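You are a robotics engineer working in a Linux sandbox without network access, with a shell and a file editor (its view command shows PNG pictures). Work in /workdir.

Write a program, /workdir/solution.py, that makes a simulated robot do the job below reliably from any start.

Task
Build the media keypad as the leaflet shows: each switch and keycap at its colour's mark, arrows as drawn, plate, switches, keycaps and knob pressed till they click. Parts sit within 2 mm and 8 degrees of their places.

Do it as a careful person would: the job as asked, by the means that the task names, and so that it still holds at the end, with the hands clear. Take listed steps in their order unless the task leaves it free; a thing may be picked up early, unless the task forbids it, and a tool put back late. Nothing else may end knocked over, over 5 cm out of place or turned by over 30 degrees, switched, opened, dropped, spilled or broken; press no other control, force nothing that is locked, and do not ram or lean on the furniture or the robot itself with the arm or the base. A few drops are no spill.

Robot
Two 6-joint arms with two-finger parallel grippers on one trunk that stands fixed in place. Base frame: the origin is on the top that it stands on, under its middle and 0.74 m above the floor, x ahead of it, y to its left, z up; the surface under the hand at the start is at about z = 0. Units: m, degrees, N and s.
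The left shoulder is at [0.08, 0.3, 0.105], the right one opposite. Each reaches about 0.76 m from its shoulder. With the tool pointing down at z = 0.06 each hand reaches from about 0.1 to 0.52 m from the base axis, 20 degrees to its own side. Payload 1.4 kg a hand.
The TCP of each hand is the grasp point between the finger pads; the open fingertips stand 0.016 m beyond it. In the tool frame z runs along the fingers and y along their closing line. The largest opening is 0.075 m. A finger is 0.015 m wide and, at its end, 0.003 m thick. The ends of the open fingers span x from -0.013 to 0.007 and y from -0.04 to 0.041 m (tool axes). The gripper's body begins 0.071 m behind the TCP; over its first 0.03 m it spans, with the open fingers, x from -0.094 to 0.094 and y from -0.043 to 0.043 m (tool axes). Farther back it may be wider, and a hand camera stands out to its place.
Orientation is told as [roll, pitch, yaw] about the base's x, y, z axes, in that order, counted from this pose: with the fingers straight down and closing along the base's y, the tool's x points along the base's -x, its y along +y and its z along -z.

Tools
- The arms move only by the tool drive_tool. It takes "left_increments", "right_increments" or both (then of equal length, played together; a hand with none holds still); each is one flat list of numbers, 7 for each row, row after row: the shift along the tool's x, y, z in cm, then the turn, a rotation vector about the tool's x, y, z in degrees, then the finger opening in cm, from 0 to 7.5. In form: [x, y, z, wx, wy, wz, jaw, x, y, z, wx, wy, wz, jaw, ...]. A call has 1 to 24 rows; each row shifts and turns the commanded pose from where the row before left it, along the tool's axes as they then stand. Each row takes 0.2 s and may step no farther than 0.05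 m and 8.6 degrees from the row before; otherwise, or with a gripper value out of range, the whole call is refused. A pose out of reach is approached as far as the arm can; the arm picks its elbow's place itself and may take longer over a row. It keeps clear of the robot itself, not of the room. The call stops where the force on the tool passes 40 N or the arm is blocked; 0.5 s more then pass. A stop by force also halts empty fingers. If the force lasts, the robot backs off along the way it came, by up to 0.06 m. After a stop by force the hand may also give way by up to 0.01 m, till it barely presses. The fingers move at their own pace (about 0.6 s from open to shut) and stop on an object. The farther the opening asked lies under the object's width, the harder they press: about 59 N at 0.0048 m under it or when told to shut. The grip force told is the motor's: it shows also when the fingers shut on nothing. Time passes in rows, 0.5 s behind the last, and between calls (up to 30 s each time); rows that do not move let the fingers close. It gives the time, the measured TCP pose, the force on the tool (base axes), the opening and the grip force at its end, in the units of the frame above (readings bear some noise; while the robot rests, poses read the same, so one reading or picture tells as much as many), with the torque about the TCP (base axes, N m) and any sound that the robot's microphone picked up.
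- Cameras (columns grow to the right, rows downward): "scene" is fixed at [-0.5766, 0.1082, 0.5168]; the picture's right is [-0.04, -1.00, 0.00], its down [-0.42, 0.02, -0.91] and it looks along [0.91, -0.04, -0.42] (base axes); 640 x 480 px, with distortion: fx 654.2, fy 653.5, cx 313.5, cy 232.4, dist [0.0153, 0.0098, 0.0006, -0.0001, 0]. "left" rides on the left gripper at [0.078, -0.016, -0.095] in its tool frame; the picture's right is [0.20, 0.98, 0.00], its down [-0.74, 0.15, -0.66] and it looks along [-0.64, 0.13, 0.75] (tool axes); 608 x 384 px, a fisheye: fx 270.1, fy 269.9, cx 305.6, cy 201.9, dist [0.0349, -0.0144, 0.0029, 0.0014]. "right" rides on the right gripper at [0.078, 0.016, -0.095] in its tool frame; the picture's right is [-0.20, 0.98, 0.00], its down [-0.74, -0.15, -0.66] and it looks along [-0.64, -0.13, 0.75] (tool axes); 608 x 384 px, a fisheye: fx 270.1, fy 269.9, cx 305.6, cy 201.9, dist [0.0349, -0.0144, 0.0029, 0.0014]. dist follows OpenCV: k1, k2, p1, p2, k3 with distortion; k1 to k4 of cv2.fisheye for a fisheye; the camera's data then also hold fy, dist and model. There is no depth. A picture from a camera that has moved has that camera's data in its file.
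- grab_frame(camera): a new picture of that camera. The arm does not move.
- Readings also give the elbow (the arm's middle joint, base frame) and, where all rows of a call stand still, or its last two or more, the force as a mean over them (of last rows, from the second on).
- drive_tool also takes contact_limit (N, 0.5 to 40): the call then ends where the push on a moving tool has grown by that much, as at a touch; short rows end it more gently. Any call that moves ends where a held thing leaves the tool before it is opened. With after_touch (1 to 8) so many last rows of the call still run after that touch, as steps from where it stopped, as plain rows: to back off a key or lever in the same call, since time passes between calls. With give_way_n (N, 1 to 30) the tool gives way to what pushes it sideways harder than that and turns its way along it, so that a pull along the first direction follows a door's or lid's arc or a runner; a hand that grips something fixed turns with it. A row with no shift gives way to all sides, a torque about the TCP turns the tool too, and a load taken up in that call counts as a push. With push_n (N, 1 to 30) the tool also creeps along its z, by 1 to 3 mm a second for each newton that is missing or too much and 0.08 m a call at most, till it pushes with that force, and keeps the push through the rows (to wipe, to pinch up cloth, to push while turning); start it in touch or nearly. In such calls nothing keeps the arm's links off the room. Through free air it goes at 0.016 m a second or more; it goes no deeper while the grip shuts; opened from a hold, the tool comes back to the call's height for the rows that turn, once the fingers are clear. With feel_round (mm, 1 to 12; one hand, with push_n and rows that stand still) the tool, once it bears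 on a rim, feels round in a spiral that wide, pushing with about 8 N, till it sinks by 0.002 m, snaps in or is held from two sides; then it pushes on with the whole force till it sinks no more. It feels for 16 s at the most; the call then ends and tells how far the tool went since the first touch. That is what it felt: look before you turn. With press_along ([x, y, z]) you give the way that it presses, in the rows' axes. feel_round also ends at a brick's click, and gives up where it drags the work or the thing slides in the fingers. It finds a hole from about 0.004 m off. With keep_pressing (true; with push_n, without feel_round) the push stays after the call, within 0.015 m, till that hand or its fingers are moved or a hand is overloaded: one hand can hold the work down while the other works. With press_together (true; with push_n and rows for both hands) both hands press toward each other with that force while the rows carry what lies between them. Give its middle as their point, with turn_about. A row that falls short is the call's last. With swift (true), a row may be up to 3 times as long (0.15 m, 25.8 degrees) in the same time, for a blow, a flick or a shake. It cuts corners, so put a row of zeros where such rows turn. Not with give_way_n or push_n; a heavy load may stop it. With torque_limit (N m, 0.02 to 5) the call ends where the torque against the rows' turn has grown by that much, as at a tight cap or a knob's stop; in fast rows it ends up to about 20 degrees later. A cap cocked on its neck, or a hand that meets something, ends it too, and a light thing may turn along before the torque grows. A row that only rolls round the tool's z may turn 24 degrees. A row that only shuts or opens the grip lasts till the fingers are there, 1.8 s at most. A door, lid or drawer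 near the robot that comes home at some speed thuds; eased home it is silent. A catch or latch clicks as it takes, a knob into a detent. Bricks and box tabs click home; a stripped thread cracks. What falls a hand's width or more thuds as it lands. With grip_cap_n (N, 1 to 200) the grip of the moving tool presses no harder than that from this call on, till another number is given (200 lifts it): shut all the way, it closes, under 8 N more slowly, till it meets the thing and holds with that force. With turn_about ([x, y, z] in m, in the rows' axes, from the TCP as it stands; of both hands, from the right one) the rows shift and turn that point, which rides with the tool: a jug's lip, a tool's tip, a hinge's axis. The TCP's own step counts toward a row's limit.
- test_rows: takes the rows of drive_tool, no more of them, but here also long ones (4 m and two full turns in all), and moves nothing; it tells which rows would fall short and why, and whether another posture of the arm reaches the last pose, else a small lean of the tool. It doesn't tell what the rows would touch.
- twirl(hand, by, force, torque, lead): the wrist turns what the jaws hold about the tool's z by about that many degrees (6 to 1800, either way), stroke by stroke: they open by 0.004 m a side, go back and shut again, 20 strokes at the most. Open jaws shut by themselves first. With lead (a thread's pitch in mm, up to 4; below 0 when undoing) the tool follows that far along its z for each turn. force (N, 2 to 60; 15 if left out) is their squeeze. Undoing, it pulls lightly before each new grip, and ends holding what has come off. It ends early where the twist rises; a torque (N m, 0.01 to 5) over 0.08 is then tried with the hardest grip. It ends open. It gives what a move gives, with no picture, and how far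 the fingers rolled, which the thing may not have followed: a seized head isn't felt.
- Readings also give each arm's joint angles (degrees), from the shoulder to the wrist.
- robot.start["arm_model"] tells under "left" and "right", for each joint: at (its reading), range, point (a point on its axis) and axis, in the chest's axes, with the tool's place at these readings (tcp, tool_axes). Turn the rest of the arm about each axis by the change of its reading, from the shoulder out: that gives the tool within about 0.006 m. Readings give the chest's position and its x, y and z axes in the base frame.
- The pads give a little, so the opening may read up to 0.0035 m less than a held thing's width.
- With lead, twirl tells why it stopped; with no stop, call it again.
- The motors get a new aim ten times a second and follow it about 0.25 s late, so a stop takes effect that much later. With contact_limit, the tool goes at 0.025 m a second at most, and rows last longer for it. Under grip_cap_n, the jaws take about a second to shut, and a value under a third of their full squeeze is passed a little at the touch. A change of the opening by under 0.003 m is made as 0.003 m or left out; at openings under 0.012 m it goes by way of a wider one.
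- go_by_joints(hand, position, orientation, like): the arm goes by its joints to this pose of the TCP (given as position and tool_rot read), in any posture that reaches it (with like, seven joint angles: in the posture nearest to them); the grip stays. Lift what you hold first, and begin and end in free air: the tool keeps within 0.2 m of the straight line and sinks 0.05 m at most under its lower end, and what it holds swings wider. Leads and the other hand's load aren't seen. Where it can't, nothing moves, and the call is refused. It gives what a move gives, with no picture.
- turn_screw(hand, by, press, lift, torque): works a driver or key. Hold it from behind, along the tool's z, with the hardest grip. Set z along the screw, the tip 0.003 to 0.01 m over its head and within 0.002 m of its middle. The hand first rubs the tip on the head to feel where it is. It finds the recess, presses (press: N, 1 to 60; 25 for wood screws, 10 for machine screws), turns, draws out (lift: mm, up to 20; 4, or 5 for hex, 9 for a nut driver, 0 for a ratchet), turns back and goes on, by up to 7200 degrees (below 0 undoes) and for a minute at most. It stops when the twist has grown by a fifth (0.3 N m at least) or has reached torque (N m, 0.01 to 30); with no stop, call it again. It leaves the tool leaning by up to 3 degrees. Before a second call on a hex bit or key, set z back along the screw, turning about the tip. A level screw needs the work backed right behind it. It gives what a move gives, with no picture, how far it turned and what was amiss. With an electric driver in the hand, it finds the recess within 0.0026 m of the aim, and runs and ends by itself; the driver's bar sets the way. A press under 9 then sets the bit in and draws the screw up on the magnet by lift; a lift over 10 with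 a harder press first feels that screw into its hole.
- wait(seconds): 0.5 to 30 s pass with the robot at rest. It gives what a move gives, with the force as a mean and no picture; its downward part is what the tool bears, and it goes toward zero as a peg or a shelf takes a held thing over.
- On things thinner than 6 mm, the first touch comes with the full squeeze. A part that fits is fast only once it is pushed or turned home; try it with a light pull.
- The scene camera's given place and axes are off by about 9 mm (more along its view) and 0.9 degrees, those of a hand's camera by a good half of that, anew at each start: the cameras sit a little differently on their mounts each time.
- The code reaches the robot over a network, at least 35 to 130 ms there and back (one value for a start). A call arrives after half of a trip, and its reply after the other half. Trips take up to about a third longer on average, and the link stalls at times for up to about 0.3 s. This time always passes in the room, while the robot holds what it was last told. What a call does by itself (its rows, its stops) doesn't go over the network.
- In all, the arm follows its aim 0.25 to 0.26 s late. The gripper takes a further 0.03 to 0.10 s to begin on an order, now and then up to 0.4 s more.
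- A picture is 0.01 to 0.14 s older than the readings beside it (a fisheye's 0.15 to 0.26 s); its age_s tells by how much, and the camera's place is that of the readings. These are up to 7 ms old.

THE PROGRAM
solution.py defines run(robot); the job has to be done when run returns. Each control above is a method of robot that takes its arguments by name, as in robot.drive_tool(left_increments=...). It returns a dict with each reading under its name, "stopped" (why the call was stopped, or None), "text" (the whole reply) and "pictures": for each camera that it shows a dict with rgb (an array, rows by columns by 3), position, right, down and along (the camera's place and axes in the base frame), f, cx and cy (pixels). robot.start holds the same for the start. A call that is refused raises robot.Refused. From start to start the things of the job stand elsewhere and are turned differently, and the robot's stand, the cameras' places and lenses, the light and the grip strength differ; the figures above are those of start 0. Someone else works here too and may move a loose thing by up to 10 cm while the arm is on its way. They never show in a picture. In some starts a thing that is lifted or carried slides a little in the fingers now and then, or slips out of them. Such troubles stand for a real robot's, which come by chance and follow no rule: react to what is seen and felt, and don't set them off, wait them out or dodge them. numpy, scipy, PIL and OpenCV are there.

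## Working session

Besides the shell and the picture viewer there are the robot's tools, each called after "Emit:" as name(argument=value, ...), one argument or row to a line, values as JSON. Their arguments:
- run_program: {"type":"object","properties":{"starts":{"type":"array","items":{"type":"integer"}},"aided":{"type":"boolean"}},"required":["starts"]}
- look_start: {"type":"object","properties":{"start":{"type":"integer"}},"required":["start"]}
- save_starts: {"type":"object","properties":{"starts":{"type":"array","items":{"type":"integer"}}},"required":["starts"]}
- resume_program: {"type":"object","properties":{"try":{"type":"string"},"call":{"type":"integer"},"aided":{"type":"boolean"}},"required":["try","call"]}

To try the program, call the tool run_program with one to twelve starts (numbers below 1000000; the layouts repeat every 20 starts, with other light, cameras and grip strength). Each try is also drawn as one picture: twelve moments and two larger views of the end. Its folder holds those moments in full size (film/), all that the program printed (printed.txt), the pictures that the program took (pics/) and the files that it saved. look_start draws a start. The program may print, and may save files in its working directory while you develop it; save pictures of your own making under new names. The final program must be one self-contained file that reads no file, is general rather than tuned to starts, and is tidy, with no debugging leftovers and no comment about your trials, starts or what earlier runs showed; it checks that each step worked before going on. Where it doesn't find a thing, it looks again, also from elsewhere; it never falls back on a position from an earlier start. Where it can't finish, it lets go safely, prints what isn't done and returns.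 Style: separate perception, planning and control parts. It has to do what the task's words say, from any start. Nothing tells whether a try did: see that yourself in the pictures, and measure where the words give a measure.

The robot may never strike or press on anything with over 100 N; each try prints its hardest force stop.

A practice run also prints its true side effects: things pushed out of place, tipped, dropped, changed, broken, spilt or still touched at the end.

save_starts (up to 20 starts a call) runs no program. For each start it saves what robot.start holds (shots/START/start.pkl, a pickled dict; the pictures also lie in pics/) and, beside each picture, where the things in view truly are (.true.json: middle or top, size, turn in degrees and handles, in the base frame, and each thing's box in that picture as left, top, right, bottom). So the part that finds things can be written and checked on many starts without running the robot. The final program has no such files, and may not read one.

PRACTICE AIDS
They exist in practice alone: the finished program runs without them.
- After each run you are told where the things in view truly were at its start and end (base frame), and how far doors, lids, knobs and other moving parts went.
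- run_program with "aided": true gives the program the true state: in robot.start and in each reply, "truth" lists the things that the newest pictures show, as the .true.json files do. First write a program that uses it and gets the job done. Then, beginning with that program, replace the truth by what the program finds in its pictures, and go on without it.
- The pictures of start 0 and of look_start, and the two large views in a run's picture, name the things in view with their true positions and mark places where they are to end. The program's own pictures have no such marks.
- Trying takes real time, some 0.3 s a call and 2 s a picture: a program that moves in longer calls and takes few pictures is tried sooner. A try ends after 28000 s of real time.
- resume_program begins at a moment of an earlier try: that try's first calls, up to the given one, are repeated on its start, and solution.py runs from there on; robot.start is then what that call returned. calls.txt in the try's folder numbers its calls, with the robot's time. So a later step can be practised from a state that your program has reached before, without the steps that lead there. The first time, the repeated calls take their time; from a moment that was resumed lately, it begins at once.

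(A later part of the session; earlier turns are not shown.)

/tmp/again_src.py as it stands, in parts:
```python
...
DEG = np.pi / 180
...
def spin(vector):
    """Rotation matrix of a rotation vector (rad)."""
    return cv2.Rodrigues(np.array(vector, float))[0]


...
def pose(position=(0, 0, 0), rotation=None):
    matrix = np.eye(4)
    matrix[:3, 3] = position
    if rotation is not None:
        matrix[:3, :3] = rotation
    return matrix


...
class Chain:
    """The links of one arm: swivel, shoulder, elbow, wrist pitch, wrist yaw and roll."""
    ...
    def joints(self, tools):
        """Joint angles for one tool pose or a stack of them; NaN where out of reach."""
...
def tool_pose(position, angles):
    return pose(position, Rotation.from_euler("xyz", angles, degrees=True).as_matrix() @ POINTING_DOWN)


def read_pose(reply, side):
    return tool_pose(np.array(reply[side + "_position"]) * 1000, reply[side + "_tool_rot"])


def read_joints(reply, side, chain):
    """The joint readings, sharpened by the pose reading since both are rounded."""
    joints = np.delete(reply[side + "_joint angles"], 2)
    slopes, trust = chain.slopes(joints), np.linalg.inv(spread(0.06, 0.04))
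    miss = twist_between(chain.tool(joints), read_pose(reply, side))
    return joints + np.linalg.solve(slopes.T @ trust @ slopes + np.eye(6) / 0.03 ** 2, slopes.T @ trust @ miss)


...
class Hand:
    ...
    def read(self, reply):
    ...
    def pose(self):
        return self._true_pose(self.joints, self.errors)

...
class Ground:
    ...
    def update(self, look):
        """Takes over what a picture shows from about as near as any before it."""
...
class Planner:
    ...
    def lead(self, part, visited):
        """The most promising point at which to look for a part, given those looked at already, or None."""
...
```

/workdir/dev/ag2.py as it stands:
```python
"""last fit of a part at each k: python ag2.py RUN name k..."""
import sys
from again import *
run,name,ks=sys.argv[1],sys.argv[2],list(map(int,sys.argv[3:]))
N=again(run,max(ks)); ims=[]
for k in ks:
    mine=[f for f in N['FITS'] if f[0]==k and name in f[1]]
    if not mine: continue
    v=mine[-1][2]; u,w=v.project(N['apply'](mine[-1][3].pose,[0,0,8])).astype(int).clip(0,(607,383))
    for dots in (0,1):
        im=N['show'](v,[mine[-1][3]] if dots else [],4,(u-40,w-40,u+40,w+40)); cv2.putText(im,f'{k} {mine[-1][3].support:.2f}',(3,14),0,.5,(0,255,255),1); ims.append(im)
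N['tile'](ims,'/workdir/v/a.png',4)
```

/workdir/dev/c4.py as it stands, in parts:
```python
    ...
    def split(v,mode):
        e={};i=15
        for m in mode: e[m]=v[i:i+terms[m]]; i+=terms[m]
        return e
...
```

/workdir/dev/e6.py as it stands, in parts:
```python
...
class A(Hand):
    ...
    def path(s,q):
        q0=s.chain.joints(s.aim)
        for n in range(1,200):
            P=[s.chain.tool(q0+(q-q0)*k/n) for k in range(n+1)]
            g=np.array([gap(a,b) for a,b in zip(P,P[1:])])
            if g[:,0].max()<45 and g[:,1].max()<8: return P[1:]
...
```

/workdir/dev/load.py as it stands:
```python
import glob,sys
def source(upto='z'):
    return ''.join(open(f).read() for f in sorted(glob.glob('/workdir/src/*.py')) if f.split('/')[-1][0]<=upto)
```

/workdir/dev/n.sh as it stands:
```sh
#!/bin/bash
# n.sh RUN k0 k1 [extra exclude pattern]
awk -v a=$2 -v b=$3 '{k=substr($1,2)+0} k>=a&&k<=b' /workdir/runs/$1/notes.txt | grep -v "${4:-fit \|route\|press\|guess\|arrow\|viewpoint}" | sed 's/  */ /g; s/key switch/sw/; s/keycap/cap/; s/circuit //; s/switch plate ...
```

View /workdir/v/a.png

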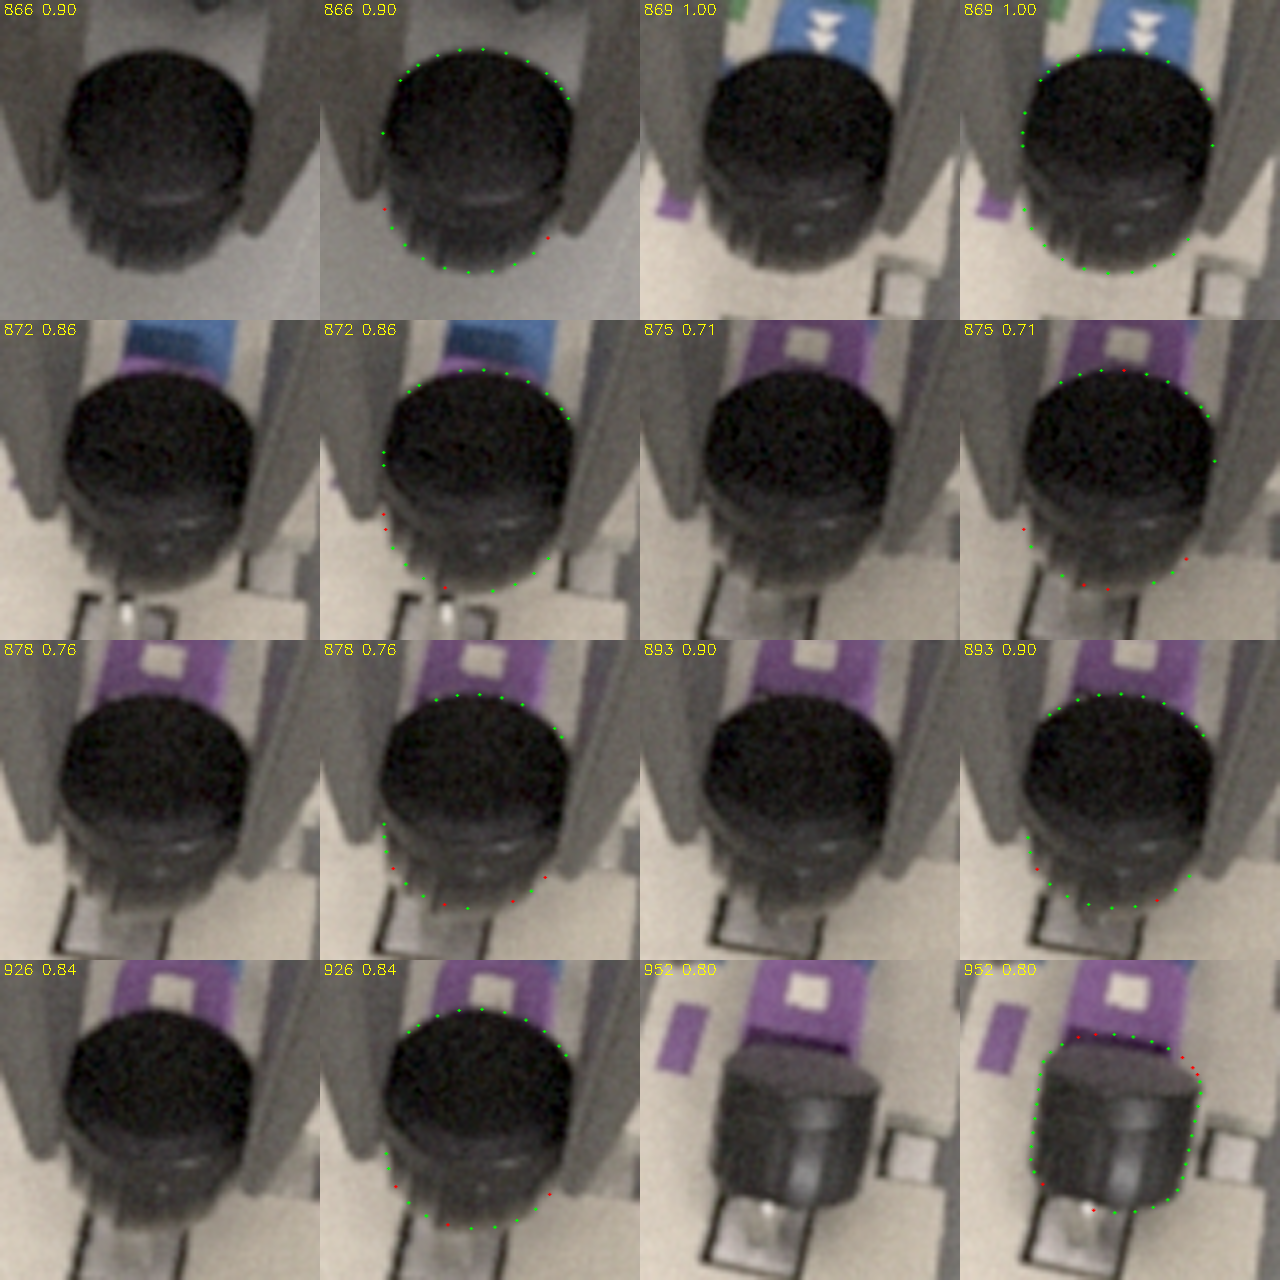

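```bash
cd /workdir/dev; cat again.py | head -50; cat > lead.py <<'E'
"""aim - reading per joint over a run, from the recorded calls alone: python lead.py RUN [step]"""
import sys,pickle,numpy as np
from load import source
N={}; exec(source()+open('hooks.py').read().split('class Recorder')[0],N); globals().update(N)
def leads(run):
    L=pickle.load(open(f'/workdir/runs/{run}/rec.pkl','rb')); out={'left':[],'right':[]}
    cmd={s:read_pose(L[0][2],s) for s in out}
    for k,(name,kw,d) in enumerate(L[1:],1):
        if 'refused' in d: continue
        for s in out:
            ch=Chain(s)
            if name=='go_by_joints' and kw['hand']==s: cmd[s]=tool_pose(np.array(kw['position'])*1000,kw['orientation']); n=-1
            elif name=='drive_tool' and s+'_increments' in kw:
                rows=np.reshape(kw[s+'_increments'],(-1,7)); n=len(rows)
                for r in rows: cmd[s]=cmd[s]@pose(r[:3]*10,spin(r[3:6]*DEG))
                if d['stopped'] or 'out of reach' in d['text']: cmd[s]=read_pose(d,s); n=-2
            else: continue
            q=read_joints(d,s,ch); out[s].append(np.r_[k,n,q,ch.joints(cmd[s])-q])
    return {s:np.array(v) for s,v in out.items()}
if __name__=='__main__':
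    step=int(sys.argv[2]) if len(sys.argv)>2 else 20
    for s,a in leads(sys.argv[1]).items():
        print(s)
        for i in range(0,len(a),step): b=a[i:i+step]; print(int(b[0,0]),'sync' if (b[:,1]<0).any() else '    ',np.median(b[:,2:8],0).round(),np.median(b[:,8:],0))
E
python lead.py 019_start53 20
```

```text
"""replays a recorded run offline: again(run, upto, current=False, quiet=0) -> namespace"""
import pickle,sys,os,cv2,numpy as np
class Stop(BaseException): pass
class Replay:
    offline=True
    class Refused(Exception): pass
    def __init__(s,run,upto=None):
        s.L=pickle.load(open(f'/workdir/runs/{run}/rec.pkl','rb')); s.k=0; s.upto=upto or len(s.L)-1; s.start=s.get(0)
    def get(s,k):
        d=dict(s.L[k][2])
        if d.get('pictures'): d['pictures']={c:{**p,'rgb':cv2.imdecode(p['rgb'],-1)} for c,p in d['pictures'].items()}
        return d
    def __getattr__(s,name):
        def call(**kw):
            s.k+=1
            if s.k>s.upto: raise Stop()
            if s.L[s.k][0]!=name: print('DIVERGED at',s.k,name,s.L[s.k][0]); raise Stop()
            if 'refused' in s.L[s.k][2]: raise s.Refused(s.L[s.k][2]['refused'])
            return s.get(s.k)
        return call
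def again(run,upto=None,current=False,quiet=10**9,patch=None):
    N={'__name__':'x'}; src=open('/workdir/solution.py' if current else f'/workdir/runs/{run}/solution.py').read()
    if patch: src=patch(src)
    open('/tmp/again_src.py','w').write(src)
    exec(compile(src,'/tmp/again_src.py','exec'),N); exec(open('/workdir/dev/dbg.py').read(),N); N['QUIET'][0]=quiet
    try: N['run'](Replay(run,upto))
    except Stop: pass
    return N
def sheet(N,picks,half=(150,100),s=2,cols=3,out='/workdir/v/a.png',dots=True):
    ims=[]
    for k,pat in picks:
        F=[f for f in N['FITS'] if f[0]==k]; mine=[f for f in F if pat in f[1]]
        if not mine: print('no fit',k,pat); continue
        v=mine[0][2]; u,w=v.project(N['apply'](mine[0][3].pose,[0,0,8])).astype(int).clip(0,(607,383))
        im=N['show'](v,[f[3] for f in (F if dots=='all' else mine)] if dots else [],s,(u-half[0],w-half[1],u+half[0],w+half[1])); cv2.putText(im,f'{k} {mine[0][1]} {mine[0][3].support:.2f}',(3,14),0,.5,(0,255,255),1); ims.append(im)
    N['tile'](ims,out,cols)
if __name__=='__main__':
    picks=eval(sys.argv[2]); N=again(sys.argv[1],max(k for k,_ in picks)); sheet(N,picks,**eval('dict(%s)'%(sys.argv[3] if len(sys.argv)>3 else '')))
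left
1 sync [  0.  -1. 105.  82.  90. -40.] [ 0.04 -0.02  0.2  -0.03  0.01  0.08]
46      [ 23.  17. 102.  57.  91.  40.] [ 0.02  0.17  0.01  0.08 -0.02  0.04]
71      [ 5. 49. 55. 71. 90. 76.] [-0.06 -0.01 -0.23 -0.03 -0.02  0.12]
97      [ 40.  26.  90.  59.  91. -33.] [-0.13  0.21 -0.01 -0.03 -0.06 -0.04]
120      [66. 39. 71. 67. 90. 44.] [ 0.09 -0.12  0.02 -0.06 -0.07 -0.09]
146      [36. 37. 73. 67. 90. 54.] [ 0.02 -0.3   0.07 -0.08  0.02  0.14]
170      [  64.   -3.  123.   59.   92. -105.] [-0.1   0.2   0.24 -0.17 -0.   -0.05]
197      [ 44.  35.  77.  65.  92. -29.] [ 0.02  0.11  0.14 -0.12 -0.01 -0.  ]
220      [ 83.  -2. 135.  37. 122. -60.] [-0.04  0.04  0.07 -0.03 -0.03 -0.16]
246      [ 41.   9. 109.  49.  79. -37.] [ 0.12  0.2   0.17 -0.04  0.16  0.12]
272      [54. 32. 79. 52. 94. -3.] [-0.03  0.05  0.06 -0.02 -0.    0.14]
299      [ 35.  14. 106.  45.  83. -37.] [-0.03  0.49  0.33  0.14 -0.09  0.05]
321      [65. 21. 96. 57. 90. 20.] [ 0.01  0.02  0.08 -0.06  0.15  0.25]
349      [ 37.  21.  97.  58.  91. -35.] [-0.01  0.22  0.15 -0.04  0.02  0.02]
371      [37. 34. 75. 65. 92. 53.] [ 0.03  0.28  0.1  -0.03  0.19  0.11]
397      [ 59.  -2. 129.  50.  91.  60.] [-0.02 -0.03  0.15 -0.09 -0.08  0.  ]
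469      [ 41.  26.  88.  59.  90. -33.] [-0.09  0.36 -0.01  0.01 -0.18 -0.04]
528      [ 61.  29.  90.  59.  91. -58.] [-0.15  0.26 -0.   -0.   -0.07 -0.15]
554      [ 39.  22.  93.  57.  90. -33.] [-0.03  0.27  0.44  0.05 -0.15  0.05]
579      [ 77. -19. 141.  53.  90.  46.] [0.27 1.01 0.33 0.49 0.43 0.25]
602      [ 37.  18.  98.  57.  89. -36.] [ 0.21  0.8  -0.36  0.36  1.28  0.14]
629      [ 37.  18.  98.  57.  88. -36.] [ 0.19  0.44 -0.1   0.01  1.09  0.14]
650      [ 37.  19.  97.  58.  89. -36.] [ 0.18  0.47 -0.1   0.02  0.95  0.2 ]
671      [ 37.  19.  96.  58.  89. -36.] [ 0.23  0.3   0.02 -0.05  1.01  0.16]
694      [ 37.  19.  96.  58.  89. -36.] [ 0.18  0.59 -0.01  0.01  1.04  0.02]
717      [ 37.  19.  97.  58.  89. -36.] [ 0.19  0.43 -0.02 -0.02  1.04  0.1 ]
738      [ 37.  19.  97.  58.  89. -36.] [ 0.19  0.43 -0.1   0.1   0.77  0.09]
759      [ 37.  19.  97.  58.  89. -36.] [ 0.18  0.54  0.12 -0.17  0.92  0.06]
781      [ 37.  19.  97.  58.  89. -36.] [0.08 0.48 0.35 0.1  0.97 0.07]
804      [ 37.  19.  98.  57.  89. -36.] [0.14 0.48 0.25 0.1  1.16 0.03]
827      [ 37.  19.  98.  57.  89. -36.] [0.14 0.32 0.05 0.04 0.87 0.03]
849      [ 48.  32.  85.  57.  89. 108.] [ 0.14  0.28  0.29 -0.    1.07 -0.05]
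874      [ 33.  14. 102.  58.  89. -39.] [ 0.19  0.41 -0.16  0.12  1.21  0.13]
898      [ 34.  13. 103.  58.  90. -39.] [ 0.17  0.29 -0.1   0.16  1.22  0.19]
921      [ 34.  13. 104.  57.  89. -39.] [ 0.17  0.09  0.18 -0.02  1.15  0.06]
944      [ 33.  15.  98.  63.  90. -39.] [0.17 0.52 0.03 0.2  1.08 0.09]
970      [ 35.  18.  91.  74.  90. -10.] [0.58 0.1  0.08 0.32 1.27 0.39]
1019      [25. 22. 81. 68. 90. 20.] [ 0.33  0.02 -0.11  0.35  1.46  0.48]
1049      [40. 11. 97. 76. 90. 38.] [ 0.43  0.53 -0.16  0.28  1.47  0.15]
1098      [26. -1. 99. 79. 89. -1.] [ 0.69  0.24 -0.22  0.43  1.29  0.42]
1150      [ 5.  1. 97. 74. 90. 12.] [ 0.69 -0.11 -0.31  0.28  1.47  0.5 ]
1200      [14. 24. 90. 65. 90. 77.] [ 0.28  0.14 -0.2   0.21  1.31  0.07]
right
3 sync [ 40.   1. 112.  82.  90.   6.] [ 0.13  0.27 -0.06 -0.04 -0.04  0.08]
414      [54. 27. 91. 64. 80. 68.] [ 0.01  0.11 -0.02  0.05  0.19 -0.08]
438      [ 39.  38.  74.  64.  76. 114.] [-0.01  0.31  0.12  0.09  0.03 -0.05]
505      [ 66.  21. 103.  59.  83.  31.] [ 0.05 -0.04 -0.06  0.1  -0.09  0.02]
998      [ 26.  -3. 101.  79.  89. -11.] [ 0.01  0.01  0.05 -0.05 -0.09  0.01]
1068      [36. -2. 98. 78. 93. -4.] [ 0.14 -0.03 -0.24 -0.07 -0.19 -0.07]
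1133      [ 22.  -4. 116.  78.  88.  10.] [ 0.18  0.06  0.19 -0.19 -0.19  0.08]
1217      [ -4.  -9. 116.  73.  90. -19.] [-0.23  0.18 -0.02 -0.01 -0.02 -0.23]
```

```bash
cd /workdir/dev; python - <<'E'
from lead import *
a=leads('019_start53')['left']
L=pickle.load(open('/workdir/runs/019_start53/rec.pkl','rb'))
for r in a:
    if 565<=r[0]<=596: 
        d=L[int(r[0])][2]; print(int(r[0]),int(r[1]),'%.1f'%d['time'],r[2:8].round(1),r[8:],d['left_contact_force'],d['left_grip_width'])
print(L[576][2]['text'][:900])
E
cd ..; dev/n.sh 019_start53 560 600 "fit \|guess\|arrow"
```

```text
565 1 642.8 [ 38.9  22.1  85.9  66.2  90.2 -32.9] [-0.08 -0.85 -0.37  0.05 -0.15  0.06] [-0.4, -0.2, -1.3] 0.0253
567 1 644.0 [ 38.9  22.1  85.9  66.2  90.2 -32.9] [-0.04 -0.83 -0.36  0.07 -0.14  0.04] [0.1, 0.1, -0.9] 0.0314
568 24 649.4 [ 104.1  -32.3  140.7   65.4   90.6 -107.1] [-0.32 -0.27  0.44  0.12  0.   -0.74] [1.5, -1.4, 0.3] 0.0314
569 1 650.2 [ 104.   -32.3  140.7   65.4   90.5 -107.1] [-0.25 -0.27  0.44  0.11  0.11 -0.72] [0.0, -1.7, 0.4] 0.0314
571 4 652.1 [ 103.5  -30.9  146.4   58.8   90.7 -107.8] [-0.02  0.46  0.57 -0.6   0.5  -0.33] [-0.1, -0.6, 1.4] 0.0314
572 1 652.9 [ 103.5  -30.9  146.4   58.8   90.7 -107.8] [-0.02  0.46  0.57 -0.6   0.5  -0.33] [-0.3, -0.1, 1.2] 0.0314
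574 2 653.9 [ 103.6  -29.7  148.    54.6   91.3 -107.5] [0.31 0.3  1.42 0.29 0.25 0.37] [0.8, -2.2, 3.5] 0.031
575 1 654.7 [ 103.6  -29.7  148.    54.6   91.3 -107.5] [0.31 0.3  1.42 0.29 0.25 0.37] [0.5, -1.1, 4.4] 0.031
577 3 655.9 [ 103.5  -27.5  147.4   54.9   91.2 -107.6] [ 0.21  0.22  1.31  0.66 -0.23  0.31] [0.3, -1.9, 5.1] 0.031
578 3 657.1 [ 103.5  -27.   147.2   55.    91.1 -107.6] [ 0.24  0.78  1.48  0.92 -0.16  0.31] [0.3, -2.6, 6.5] 0.031
579 3 658.4 [ 103.7  -27.3  147.3   54.9   91.2 -107.6] [ 0.03  1.35  1.4   1.17 -0.26  0.32] [0.6, -1.8, 4.8] 0.031
580 3 659.6 [ 104.   -27.2  147.3   54.8   91.6 -107.1] [-0.27  1.13  1.42  1.22 -0.62 -0.2 ] [0.9, -2.7, 4.2] 0.031
581 3 660.8 [ 103.8  -27.3  147.3   54.8   91.5 -107.2] [-0.07  1.27  1.35  1.24 -0.42 -0.08] [0.5, -2.2, 3.8] 0.031
582 3 661.9 [ 103.5  -27.2  147.4   54.6   91.3 -107.5] [ 0.25  1.03  1.28  1.39 -0.24  0.19] [-1.0, -2.7, 5.2] 0.031
583 3 663.1 [ 103.7  -27.3  147.4   54.6   91.4 -107.3] [ 0.04  0.94  1.32  1.38 -0.54 -0.02] [0.2, -1.9, 3.4] 0.031
584 3 664.2 [ 103.8  -27.3  147.4   54.5   91.4 -107.2] [-0.01  0.97  1.27  1.48 -0.54 -0.09] [-0.4, -2.0, 5.0] 0.031
585 5 665.8 [ 103.2  -29.9  138.9   64.6   91.  -107.7] [ 0.22  0.21 -0.12  0.59 -0.17  0.06] [1.0, -0.3, -0.7] 0.0314
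586 24 671.2 [ 88.7 -30.1 132.3  51.5  90.9  23.5] [0.39 1.12 0.25 0.59 0.72 0.82] [-0.3, 0.6, -0.9] 0.0314
587 6 673.2 [ 76.5 -19.8 133.8  59.3  89.9  45.6] [0.35 1.21 0.11 0.73 1.17 0.75] [-0.7, 0.8, 0.0] 0.0314
588 1 673.9 [ 76.5 -19.7 133.8  59.3  90.   45.6] [0.34 1.11 0.11 0.73 1.09 0.75] [-0.1, -0.2, 1.1] 0.0314
590 4 675.9 [ 76.8 -17.7 138.7  52.8  90.3  46.1] [0.41 1.01 0.45 0.   1.   0.41] [0.1, 0.1, 0.1] 0.0314
591 1 676.6 [ 76.8 -17.7 138.7  52.8  90.3  46.1] [0.41 1.01 0.45 0.   1.   0.41] [1.2, -0.1, -0.2] 0.0314
593 2 677.6 [ 76.9 -16.4 140.7  49.4  90.3  46.1] [0.42 1.02 0.42 0.3  0.82 0.44] [1.3, 0.7, 0.8] 0.0314
594 1 678.4 [ 76.9 -16.4 140.7  49.4  90.3  46.1] [0.36 1.02 0.42 0.3  0.81 0.42] [0.6, 0.9, 0.4] 0.0314
596 3 679.6 [ 76.7 -15.2 140.8  49.5  90.2  46. ] [0.43 0.24 0.15 0.25 0.44 0.34] [0.5, 0.2, -1.1] 0.0314
taken
[560 637] TEXT None heard: snap
[560 637] press 9.7 [0. 0.3 8.5] 1
[566 643] SEATED blue cap (True, True) [ 0.9 -0.1 1. 0.6 0.6 -0.2] [359. 106. 34.] yaw 106 tilt 0
[566 643] leg purple cap left cost 1.43 0.0 tilt 0.0 to [354.76 128.05 27.99] SEAT
[567 644] route left [ 103.58 -32.03 140.74 65.7 90.48 -107.55] worst 0.0 ends [0. 0.] bend [0. 0. 0. 0. 0. 0.]
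[584 664] HITCH the hand does not get down to the purple cap
[584 664] leg purple cap left cost 1.43 0.0 tilt 0.0 to [354.62 127.89 27.93] SEAT
[585 666] route left [ 77. -18.86 133.5 59.76 91.33 46.05] worst 0.0 ends [0. 0.] bend [ 7.76 -13.71 -5.6 -15.94 1.93 8.2 ]
```

```bash
cd /workdir; grep -n HITCH runs/019_start42/notes.txt | head -3;  grep -n HITCH runs/019_start57/notes.txt; grep -n HITCH runs/019_start43/notes.txt; cd dev; python - <<'E'
from lead import *
import glob,os
for p in sorted(glob.glob('/workdir/runs/019_*')):
    run=os.path.basename(p)
    for s,a in leads(run).items():
        if len(a)<60: continue
        m=np.array([np.median(a[i:i+50,8:],0) for i in range(0,len(a)-40,25)])
        print(run,s,len(a),np.abs(m).max(0))
E
```

```text
218:[250 332] HITCH the red key switch does not lie as it did
275:[282 376] HITCH the hand does not get down to the red key switch
288:[302 403] HITCH the hand does not get down to the red key switch
240:[255 303] HITCH the green key switch has turned in the fingers
249:[259 311] HITCH the green key switch has turned in the fingers
263:[265 319] HITCH the green key switch has turned in the fingers
314:[294 362] HITCH the fingers did not close on the green key switch as they should
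706:[676 778] HITCH the volume knob does not lie as it did
49:[55 80] HITCH the circuit board slipped out of the fingers
383:[416 476] HITCH the yellow keycap slipped out of the fingers
442:[462 528] HITCH the green keycap does not lie as it did
555:[596 673] HITCH the volume knob does not lie as it did
019_start42 left 585 [0.52 0.75 0.36 0.7  0.17 0.42]
019_start42 right 143 [0.16 0.72 0.32 0.3  0.18 0.12]
019_start43 left 502 [0.09 0.26 0.22 0.16 0.15 0.1 ]
019_start44 left 500 [0.09 0.2  0.27 0.17 0.08 0.09]
019_start46 left 464 [0.09 0.37 0.14 0.09 0.13 0.1 ]
019_start48 right 477 [0.11 0.29 0.23 0.23 0.12 0.18]
019_start53 left 831 [0.62 0.72 0.39 0.35 1.47 0.42]
019_start53 right 142 [0.14 0.31 0.08 0.12 0.19 0.06]
019_start54 left 224 [0.09 0.28 0.17 0.15 0.09 0.04]
019_start54 right 289 [0.13 0.3  0.15 0.22 0.15 0.16]
019_start55 right 441 [0.08 0.3  0.19 0.11 0.13 0.12]
019_start56 left 546 [0.06 0.39 0.29 0.21 0.26 0.15]
019_start56 right 153 [0.03 0.24 0.07 0.12 0.05 0.04]
019_start57 left 414 [0.09 0.35 0.18 0.27 0.05 0.12]
019_start57 right 152 [0.04 0.19 0.14 0.14 0.1  0.14]
019_start58 left 528 [0.09 0.34 0.23 0.25 0.32 0.11]
019_start59 right 482 [0.18 0.34 0.22 0.28 0.17 0.15]
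```

```bash
cd /workdir; dev/n.sh 019_start42 240 420 "fit \|guess\|arrow\|route\|press" | head -50; cd dev; python - <<'E'
from lead import *
a=leads('019_start42')
L=pickle.load(open('/workdir/runs/019_start42/rec.pkl','rb'))
for s in a:
  for r in a[s]:
    if 262<=r[0]<=303: 
        d=L[int(r[0])][2]; print(s[0],int(r[0]),int(r[1]),r[2:8].round(1),r[8:],d[s+'_contact_force'],d[s+'_grip_width'],d[s+'_position'])
E
```

```text
[245 318] leg red sw left cost 0.16 0.06 tilt 0.0 to [289.95 200.94 14.61] SEAT
[250 332] HITCH the red sw does not lie as it did
[250 332] viewpoint [301.84 -18.22 10. ] left 0.0
[253 339] viewpoint [332.09 74.89 10. ] left 0.0
[256 342] viewpoint [222.63 39.32 10. ] left 0.0
[259 346] viewpoint [215.02 -28.91 10. ] left 0.0
[262 350] viewpoint [222.63 -75.77 10. ] left 0.0
[265 354] FOUND red sw [218.2 -39.4 9.9] yaw -81 tilt 99 | true [217. -33. 8.] yaw 15 tilt 99
[265 354] leg red sw left cost 31.72 9.96 tilt 60.0 to [240. 70. 1.03] STOPOVER
[268 360] FOUND purple sw [ 70.5 -25.3 2.8] yaw 47 tilt 31 | true [306. 26. 9.] yaw 98 tilt 0
[282 376] HITCH the hand does not get down to the red sw
[282 376] leg red sw right cost 31.81 7.62 tilt 75.0 to [300. -60. 1.03] STOPOVER
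[302 403] HITCH the hand does not get down to the red sw
[302 403] leg red sw left cost 38.49 16.73 tilt 60.0 to [260. 20. 1.03] STOPOVER
[307 414] FOUND purple sw [306.6 27.3 1.3] yaw 9 tilt 1 | true [306. 26. 9.] yaw 98 tilt 0
[321 430] HITCH the hand does not get down to the red sw
[321 430] leg red sw right cost 38.84 14.65 tilt 75.0 to [350. -20. 1.03] STOPOVER
[326 441] FOUND purple cap [ 67.6 -29.1 2. ] yaw 48 tilt 1 | true [ 67. -31. 6.] yaw -131 tilt 0
[340 456] HITCH the hand does not get down to the red sw
[340 456] leg red sw left cost 45.46 23.71 tilt 60.0 to [240. 70. 1.03] STOPOVER
[359 482] HITCH the hand does not get down to the red sw
[359 482] leg red sw right cost 45.85 21.66 tilt 75.0 to [240. 70. 1.03] STOPOVER
[378 508] HITCH the hand does not get down to the red sw
[378 508] leg red sw right cost 49.82 6.61 tilt 105.0 to [260. 20. 8.88] STOPOVER
[397 529] GRIP red sw 14.3 [-0.3 -0.55 1.75]
[400 531] HELD red sw 14.3 [-1.5 0.2 2. -0.2 3.6 1. ]
[400 531] leg red sw right cost 43.32 0.0 tilt 108.62 to [260. 20. 8.88] STOPOVER
[410 543] leg red sw left cost 25.74 1.55 tilt 75.0 to [270. 250. 1.03] STOPOVER
l 263 8 [56.5 34.2 70.5 76.8 87.6 56.6] [ 0.32  0.9  -0.83  0.57  0.25  0.57] [-2.3, 3.6, -0.5] 0.029 [0.2388, -0.0497, 0.0814]
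l 264 1 [56.5 34.1 70.5 76.7 87.6 56.6] [ 0.33  0.95 -0.87  0.66  0.26  0.57] [-1.1, 2.3, -0.8] 0.029 [0.2389, -0.0499, 0.0815]
l 266 16 [ 58.7  -2.3 127.7  18.4  76.8 -12.7] [ 0.24 -0.38  0.45 -0.56 -0.43 -0.19] [0.4, -1.4, 0.4] 0.029 [0.2178, -0.0138, 0.0586]
l 267 1 [ 58.7  -2.3 127.7  18.4  76.8 -12.7] [ 0.25 -0.38  0.44 -0.56 -0.44 -0.21] [1.3, -1.4, -0.6] 0.029 [0.2178, -0.0137, 0.0585]
l 269 4 [ 59.3   1.9 129.5  14.2  77.2 -12.7] [ 0.21  0.32  0.37 -0.41  0.13 -0.04] [0.1, -0.5, 0.6] 0.029 [0.2161, -0.0161, 0.031]
l 270 1 [ 59.3   1.9 129.5  14.2  77.2 -12.7] [ 0.22  0.33  0.36 -0.42  0.13 -0.04] [0.6, 0.0, 0.3] 0.029 [0.2161, -0.016, 0.031]
l 272 2 [ 59.5   2.7 130.8  12.2  77.3 -12.7] [ 0.03  1.12  0.34 -0.9   0.1   0.32] [-0.1, 1.5, 3.0] 0.029 [0.2143, -0.0157, 0.0223]
l 273 1 [ 59.5   2.7 130.8  12.2  77.3 -12.7] [ 0.03  1.12  0.34 -0.9   0.1   0.32] [-0.1, 1.5, 2.9] 0.029 [0.2143, -0.0157, 0.0223]
l 275 3 [ 59.5   2.8 130.8  12.2  77.3 -12.6] [ 0.02  0.75  0.2  -0.77  0.05  0.1 ] [-0.5, 3.0, 4.1] 0.029 [0.2143, -0.0158, 0.0222]
l 276 3 [ 59.5   2.8 130.8  12.2  77.3 -12.6] [ 0.04  0.76  0.19 -0.72  0.04  0.11] [-0.5, 2.3, 5.3] 0.029 [0.2145, -0.0157, 0.0222]
l 277 3 [ 59.5   2.8 130.8  12.2  77.3 -12.6] [ 0.03  0.75  0.2  -0.71  0.04  0.1 ] [-0.9, 2.8, 3.2] 0.029 [0.2145, -0.0158, 0.0222]
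l 278 3 [ 59.5   2.8 130.8  12.1  77.3 -12.6] [ 0.07  0.75  0.18 -0.64  0.05  0.11] [-0.8, 2.6, 5.0] 0.029 [0.2147, -0.0158, 0.0222]
l 279 3 [ 59.5   2.8 130.8  12.1  77.3 -12.6] [ 0.03  0.75  0.18 -0.67  0.04  0.1 ] [-0.3, 1.9, 4.7] 0.029 [0.2145, -0.0159, 0.0222]
l 280 3 [ 59.5   2.8 130.8  12.1  77.3 -12.6] [ 0.02  0.72  0.22 -0.7   0.04  0.1 ] [-1.0, 3.4, 3.9] 0.029 [0.2145, -0.016, 0.0222]
l 281 3 [ 59.5   2.8 130.7  12.1  77.3 -12.6] [ 0.04  0.71  0.25 -0.65  0.05  0.11] [0.3, 2.9, 3.8] 0.029 [0.2146, -0.016, 0.0222]
l 282 3 [ 59.5   2.8 130.7  12.1  77.3 -12.6] [ 0.03  0.71  0.24 -0.62  0.04  0.1 ] [-1.6, 2.7, 4.0] 0.029 [0.2146, -0.0161, 0.0222]
l 283 5 [ 59.2  -1.  124.8  22.1  77.1 -12.8] [ 0.   -0.66 -0.45  0.31 -0.02 -0.14] [-1.5, 0.0, -1.6] 0.029 [0.216, -0.0151, 0.0612]
l 284 16 [  0.5 -20.2 115.   82.   90.    0.6] [-0.66 -0.31 -0.44  0.24  0.22 -0.29] [0.5, 0.0, 0.0] 0.029 [0.2072, 0.2984, 0.1497]
r 285 1 [ -0.  -20.7 115.5  82.   90.2   0.3] [-0.16  0.13 -0.12  0.27 -0.02  0.  ] [0.6, 0.4, 1.5] 0.0288 [0.2051, -0.3005, 0.1486]
r 286 16 [ 69.8  35.9  78.1  84.9  98.2 -33. ] [-0.01  0.88 -0.65  0.35  0.52 -0.36] [-1.6, -3.7, -0.8] 0.0288 [0.2122, -0.0236, 0.0638]
r 287 1 [ 69.8  35.9  78.   84.9  98.2 -33. ] [-0.01  0.85 -0.55  0.34  0.54 -0.4 ] [-0.4, -3.5, -0.2] 0.0288 [0.2122, -0.0232, 0.0639]
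r 289 4 [ 70.4  37.5  82.3  80.   99.  -32.6] [ 0.14  0.5   0.35 -0.29  0.31  0.19] [-0.4, 0.5, 0.9] 0.0288 [0.2101, -0.0256, 0.0366]
r 290 1 [ 70.4  37.5  82.3  80.1  99.  -32.6] [ 0.15  0.51  0.36 -0.31  0.33  0.19] [0.1, -0.7, 0.7] 0.0288 [0.2101, -0.0256, 0.0367]
r 292 2 [ 70.6  38.3  83.7  77.9  99.5 -32.2] [ 0.1   0.79  0.57 -0.7   0.07  0.13] [-0.1, 0.8, 2.5] 0.0288 [0.21, -0.0257, 0.026]
r 293 1 [ 70.7  38.2  83.7  77.9  99.5 -32.2] [ 0.08  0.85  0.55 -0.7   0.08  0.13] [0.0, 1.0, 2.8] 0.0288 [0.2099, -0.0256, 0.0262]
r 295 3 [ 70.7  38.2  83.7  77.9  99.5 -32.2] [ 0.02  0.78  0.28 -0.46 -0.01  0.05] [0.3, 1.0, 2.0] 0.0288 [0.2099, -0.0257, 0.0262]
r 296 3 [ 70.7  38.2  83.7  77.9  99.6 -32.2] [ 0.01  0.78  0.28 -0.43 -0.05  0.05] [-0.1, 0.6, 3.6] 0.0288 [0.2099, -0.0257, 0.0262]
r 297 3 [ 70.7  38.3  83.7  77.9  99.6 -32.2] [ 0.03  0.78  0.29 -0.42 -0.07  0.06] [-0.6, -0.7, 2.7] 0.0288 [0.2101, -0.0257, 0.0261]
r 298 3 [ 70.7  38.3  83.7  78.   99.6 -32.2] [-0.05  0.75  0.32 -0.49 -0.09  0.07] [-1.3, -0.8, 2.4] 0.0288 [0.2098, -0.0256, 0.0262]
r 299 3 [ 70.7  38.3  83.7  78.   99.7 -32.2] [-0.03  0.79  0.32 -0.45 -0.14  0.06] [0.5, -1.2, 3.0] 0.0288 [0.21, -0.0257, 0.0261]
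r 300 3 [ 70.7  38.3  83.7  78.   99.7 -32.2] [-0.05  0.77  0.33 -0.47 -0.16  0.06] [1.2, -0.6, 2.6] 0.0288 [0.21, -0.0257, 0.0261]
r 301 3 [ 70.6  38.3  83.7  78.   99.7 -32.2] [ 0.06  0.79  0.3  -0.46 -0.16  0.06] [-0.3, 0.2, 2.8] 0.0288 [0.2104, -0.026, 0.0261]
r 302 3 [ 70.7  38.3  83.7  78.   99.7 -32.2] [-0.02  0.76  0.3  -0.49 -0.2   0.06] [0.6, 1.8, 3.8] 0.0288 [0.2101, -0.0259, 0.026]
r 303 5 [ 70.6  36.2  78.6  85.4  99.8 -32.3] [-0.02 -0.7  -0.83  0.74 -0.16 -0.04] [0.4, -0.4, -0.7] 0.0288 [0.2109, -0.0267, 0.063]
```

```bash
cd /workdir/dev; export OMP_NUM_THREADS=1; python ag2.py 019_start42 "red key" 265 268 271 274 288 291 294 400 | tail -1; cd ..; dev/n.sh 019_start42 265 294 "guess\|arrow\|route\|press" | grep "red sw"
```

```text
cpu 43 calls 401
[265 354] FOUND red sw [218.2 -39.4 9.9] yaw -81 tilt 99 | true [217. -33. 8.] yaw 15 tilt 99
[265 354] leg red sw left cost 31.72 9.96 tilt 60.0 to [240. 70. 1.03] STOPOVER
[268 360] fit red sw len 163 sup 0.85 like 0.00 m 8.6 
[271 364] fit red sw len 193 sup 0.73 like 0.00 m 2.8 
[271 364] fit red sw len 192 sup 0.74 like 0.00 m 0.4 r0.13
[274 366] fit red sw len 192 sup 0.68 like 0.00 m 0.8 
[274 366] fit red sw len 192 sup 0.68 like 0.00 m 0.1 r0.13
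[282 376] HITCH the hand does not get down to the red sw
[282 376] leg red sw right cost 31.81 7.62 tilt 75.0 to [300. -60. 1.03] STOPOVER
[288 388] fit red sw len 129 sup 0.96 like 0.00 m 7.0 
[291 391] fit red sw len 148 sup 0.93 like 0.00 m 3.5 
[294 393] fit red sw len 170 sup 0.90 like 0.00 m 2.8 
```

View /workdir/v/a.png

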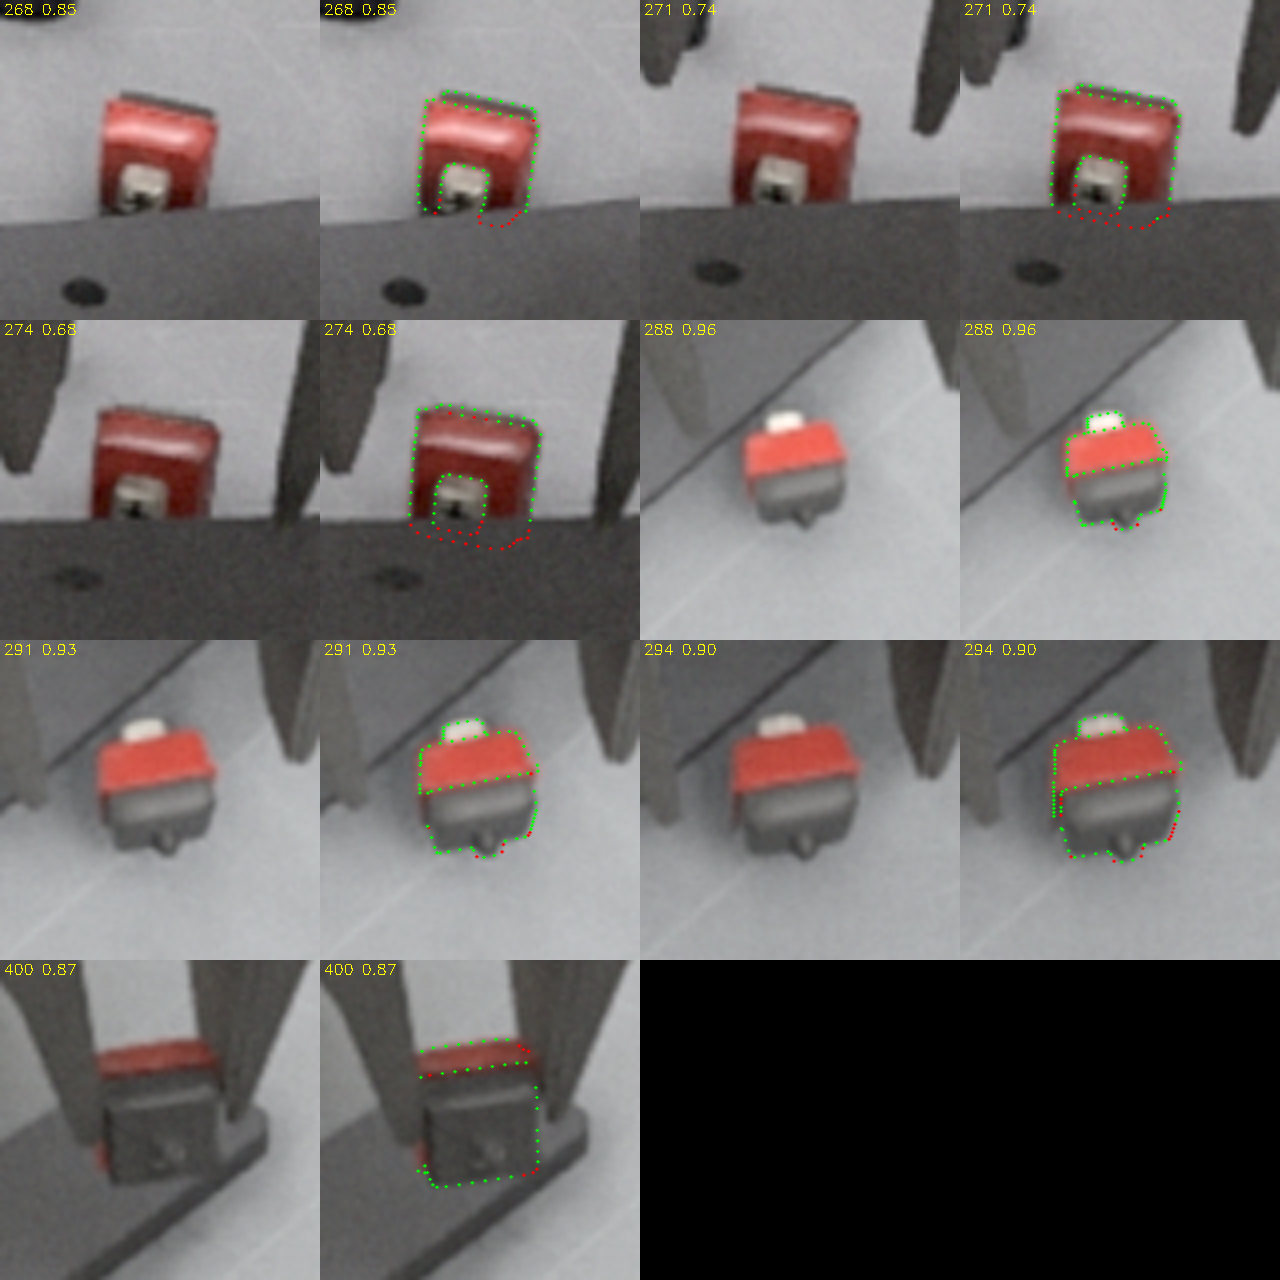

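```bash
cd /workdir; dev/n.sh 019_start57 235 330 "guess\|arrow\|route\|press\|fit case\|fit [rybp]" | cut -c1-130 | head -90
```

```text
[243 290] GRIP green sw 13.8 [-0.69 -1.18 -0.76]
[246 293] fit green sw len 138 sup 0.85 like 0.00 m 1.3 
[246 293] HELD green sw 13.8 [-0.3 0. -0.6 0.1 1.2 0.5]
[246 293] leg green sw right cost 13.45 0.0 tilt 46.17 to [428.91 94.08 14.44] SEAT
[249 299] fit green sw len 143 sup 0.78 like 0.00 m 4.3 
[249 299] fit green sw len 137 sup 0.82 like 0.00 m 1.7 r0.13
[249 299] fit case len 929 sup 0.94 like 0.00 m 3.6 
[249 299] fit green cap len 98 sup 0.96 like 0.00 m 3.4 
[252 301] fit green sw len 141 sup 0.83 like 0.00 m 0.6 
[252 301] fit case len 842 sup 0.91 like 0.00 m 2.4 
[255 303] fit green sw len 83 sup 0.63 like 0.00 m 1.1 
[255 303] fit green sw len 82 sup 0.79 like 0.00 m 2.1 r0.13
[255 303] fit green sw len 123 sup 0.48 like 0.00 m 17.3 r0.20
[255 303] fit green sw len 81 sup 0.66 like 0.00 m 8.0 r0.20
[255 303] fit green sw len 124 sup 0.48 like 0.00 m 29.9 r0.22
[255 303] fit green sw len 107 sup 0.58 like 0.00 m 7.7 r0.22
[255 303] fit case len 765 sup 0.89 like 0.00 m 1.2 
[255 303] HITCH the green sw has turned in the fingers
[255 303] leg green sw right cost 22.25 0.0 tilt 52.29 to [428.91 94.22 14.44] SEAT
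[259 311] fit green sw len 147 sup 0.85 like 0.00 m 21.4 
[259 311] fit green sw len 135 sup 0.89 like 0.00 m 2.7 r0.13
[259 311] fit case len 597 sup 0.94 like 0.00 m 14.5 
[259 311] fit volume knob len 107 sup 1.00 like 0.00 m 1.9 
[259 311] HITCH the green sw has turned in the fingers
[259 311] leg green sw right cost 19.65 0.0 tilt 44.69 to [429.06 94.3 14.45] SEAT
[262 316] fit green sw len 137 sup 0.74 like 0.00 m 1.4 
[262 316] fit green sw len 145 sup 0.76 like 0.00 m 0.8 r0.13
[262 316] fit green sw len 123 sup 0.83 like 0.00 m 10.3 r0.20
[262 316] fit green sw len 137 sup 0.78 like 0.00 m 6.8 r0.20
[262 316] fit case len 939 sup 0.93 like 0.00 m 13.1 
[262 316] fit green cap len 100 sup 0.94 like 0.00 m 3.4 
[265 319] fit green sw len 139 sup 0.74 like 0.00 m 0.8 
[265 319] fit green sw len 128 sup 0.89 like 0.00 m 8.0 r0.13
[265 319] fit case len 834 sup 0.90 like 0.00 m 7.3 
[265 319] HITCH the green sw has turned in the fingers
[265 319] leg green sw right cost 25.25 0.0 tilt 50.95 to [320. 80. 0.] STOPOVER
[269 325] fit green sw len 126 sup 0.80 like 0.00 m 19.3 
[269 325] fit green sw len 121 sup 0.83 like 0.00 m 9.4 r0.13
[269 325] fit green sw len 119 sup 0.82 like 0.00 m 7.2 r0.20
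[269 325] fit green sw len 130 sup 0.88 like 0.00 m 23.9 r0.20
[269 325] fit case len 315 sup 0.81 like 0.00 m 11.9 
[269 325] fit case len 315 sup 0.82 like 0.00 m 1.3 r0.13
[269 325] fit green cap len 133 sup 0.88 like 0.00 m 4.4 
[269 325] fit volume knob len 86 sup 0.94 like 0.00 m 3.4 
[276 333] fit case len 331 sup 0.86 like 0.00 m 5.9 
[276 333] fit green sw len 145 sup 0.34 like 0.00 m 4.7 
[276 333] fit green sw len 150 sup 0.34 like 0.00 m 3.9 r0.13
[276 333] fit green cap len 132 sup 0.88 like 0.00 m 5.3 
[276 333] fit volume knob len 84 sup 0.97 like 0.00 m 1.5 
[276 333] viewpoint [318.3 82.82 10. ] right 0.27
[279 339] fit case len 1087 sup 0.89 like 0.00 m 9.9 
[279 339] fit green cap len 157 sup 0.98 like 0.00 m 1.6 
[279 339] FOUND green sw [312. 83.6 13.6] yaw -88 tilt 87 | true [303. 75. 8.] yaw 30 tilt 78
[279 339] leg green sw left cost 15.71 4.01 tilt 45.0 to [429.12 94.55 14.45] SEAT
[284 351] fit case len 816 sup 0.94 like 0.00 m 6.9 
[284 351] fit green sw len 141 sup 0.72 like 0.00 m 9.8 
[284 351] fit green sw len 137 sup 0.74 like 0.00 m 3.8 r0.13
[284 351] fit green cap len 143 sup 0.99 like 0.00 m 2.7 
[287 354] fit green sw len 176 sup 0.79 like 0.00 m 53.2 
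[287 354] fit green sw len 160 sup 0.89 like 0.00 m 20.5 r0.13
[290 357] fit green sw len 190 sup 0.85 like 0.00 m 1.7 
[292 359] GRIP green sw 0.0 [0.39 0.21 0.8 ]
[294 362] HITCH the fingers did not close on the green sw as they should
[294 362] viewpoint [311.69 81.29 10. ] left 0.0
[297 368] fit case len 477 sup 0.99 like 0.00 m 5.4 
[297 368] fit green cap len 139 sup 0.97 like 0.00 m 0.5 
[297 368] FOUND green sw [319.6 85.7 2. ] yaw -147 tilt 32 | true [315. 82. 8.] yaw 33 tilt 31
[297 368] leg green sw left cost 2.6 0.97 tilt 15.0 to [428.96 94.51 14.48] SEAT
[300 375] fit case len 684 sup 0.93 like 0.00 m 10.5 
[300 375] fit green sw len 155 sup 0.99 like 0.00 m 7.3 
[300 375] fit green cap len 153 sup 1.00 like 0.00 m 2.4 
[300 375] fit volume knob len 95 sup 1.00 like 0.00 m 1.6 
[303 378] fit green sw len 178 sup 0.91 like 0.00 m 4.5 
[306 380] fit green sw len 193 sup 0.91 like 0.00 m 5.2 
[310 384] GRIP green sw 14.3 [-0.21 -0.06 -0.64]
[313 386] fit green sw len 170 sup 0.92 like 0.00 m 1.3 
[313 386] fit case len 677 sup 0.91 like 0.00 m 3.8 
[313 386] fit green cap len 154 sup 0.99 like 0.00 m 1.6 
[313 386] fit volume knob len 96 sup 1.00 like 0.00 m 1.0 
[313 386] HELD green sw 14.3 [-0.2 0.1 -0.4 0.1 -0.7 -0.2]
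[313 386] leg green sw left cost 1.59 0.0 tilt 14.26 to [428.97 94.5 14.48] SEAT
[316 391] fit green sw len 148 sup 0.83 like 0.00 m 0.3 
[316 391] fit case len 979 sup 0.96 like 0.00 m 2.9 
[316 391] fit green cap len 132 sup 0.97 like 0.00 m 3.5 
[319 393] fit green sw len 163 sup 0.82 like 0.00 m 1.1 
[319 393] fit case len 976 sup 0.96 like 0.00 m 0.8 
[322 395] fit green sw len 161 sup 0.66 like 0.00 m 3.7 
[322 395] fit green sw len 154 sup 0.77 like 0.00 m 5.4 r0.13
[322 395] fit green sw len 145 sup 0.78 like 0.00 m 7.5 r0.20
[322 395] fit green sw len 159 sup 0.76 like 0.00 m 16.1 r0.20
```

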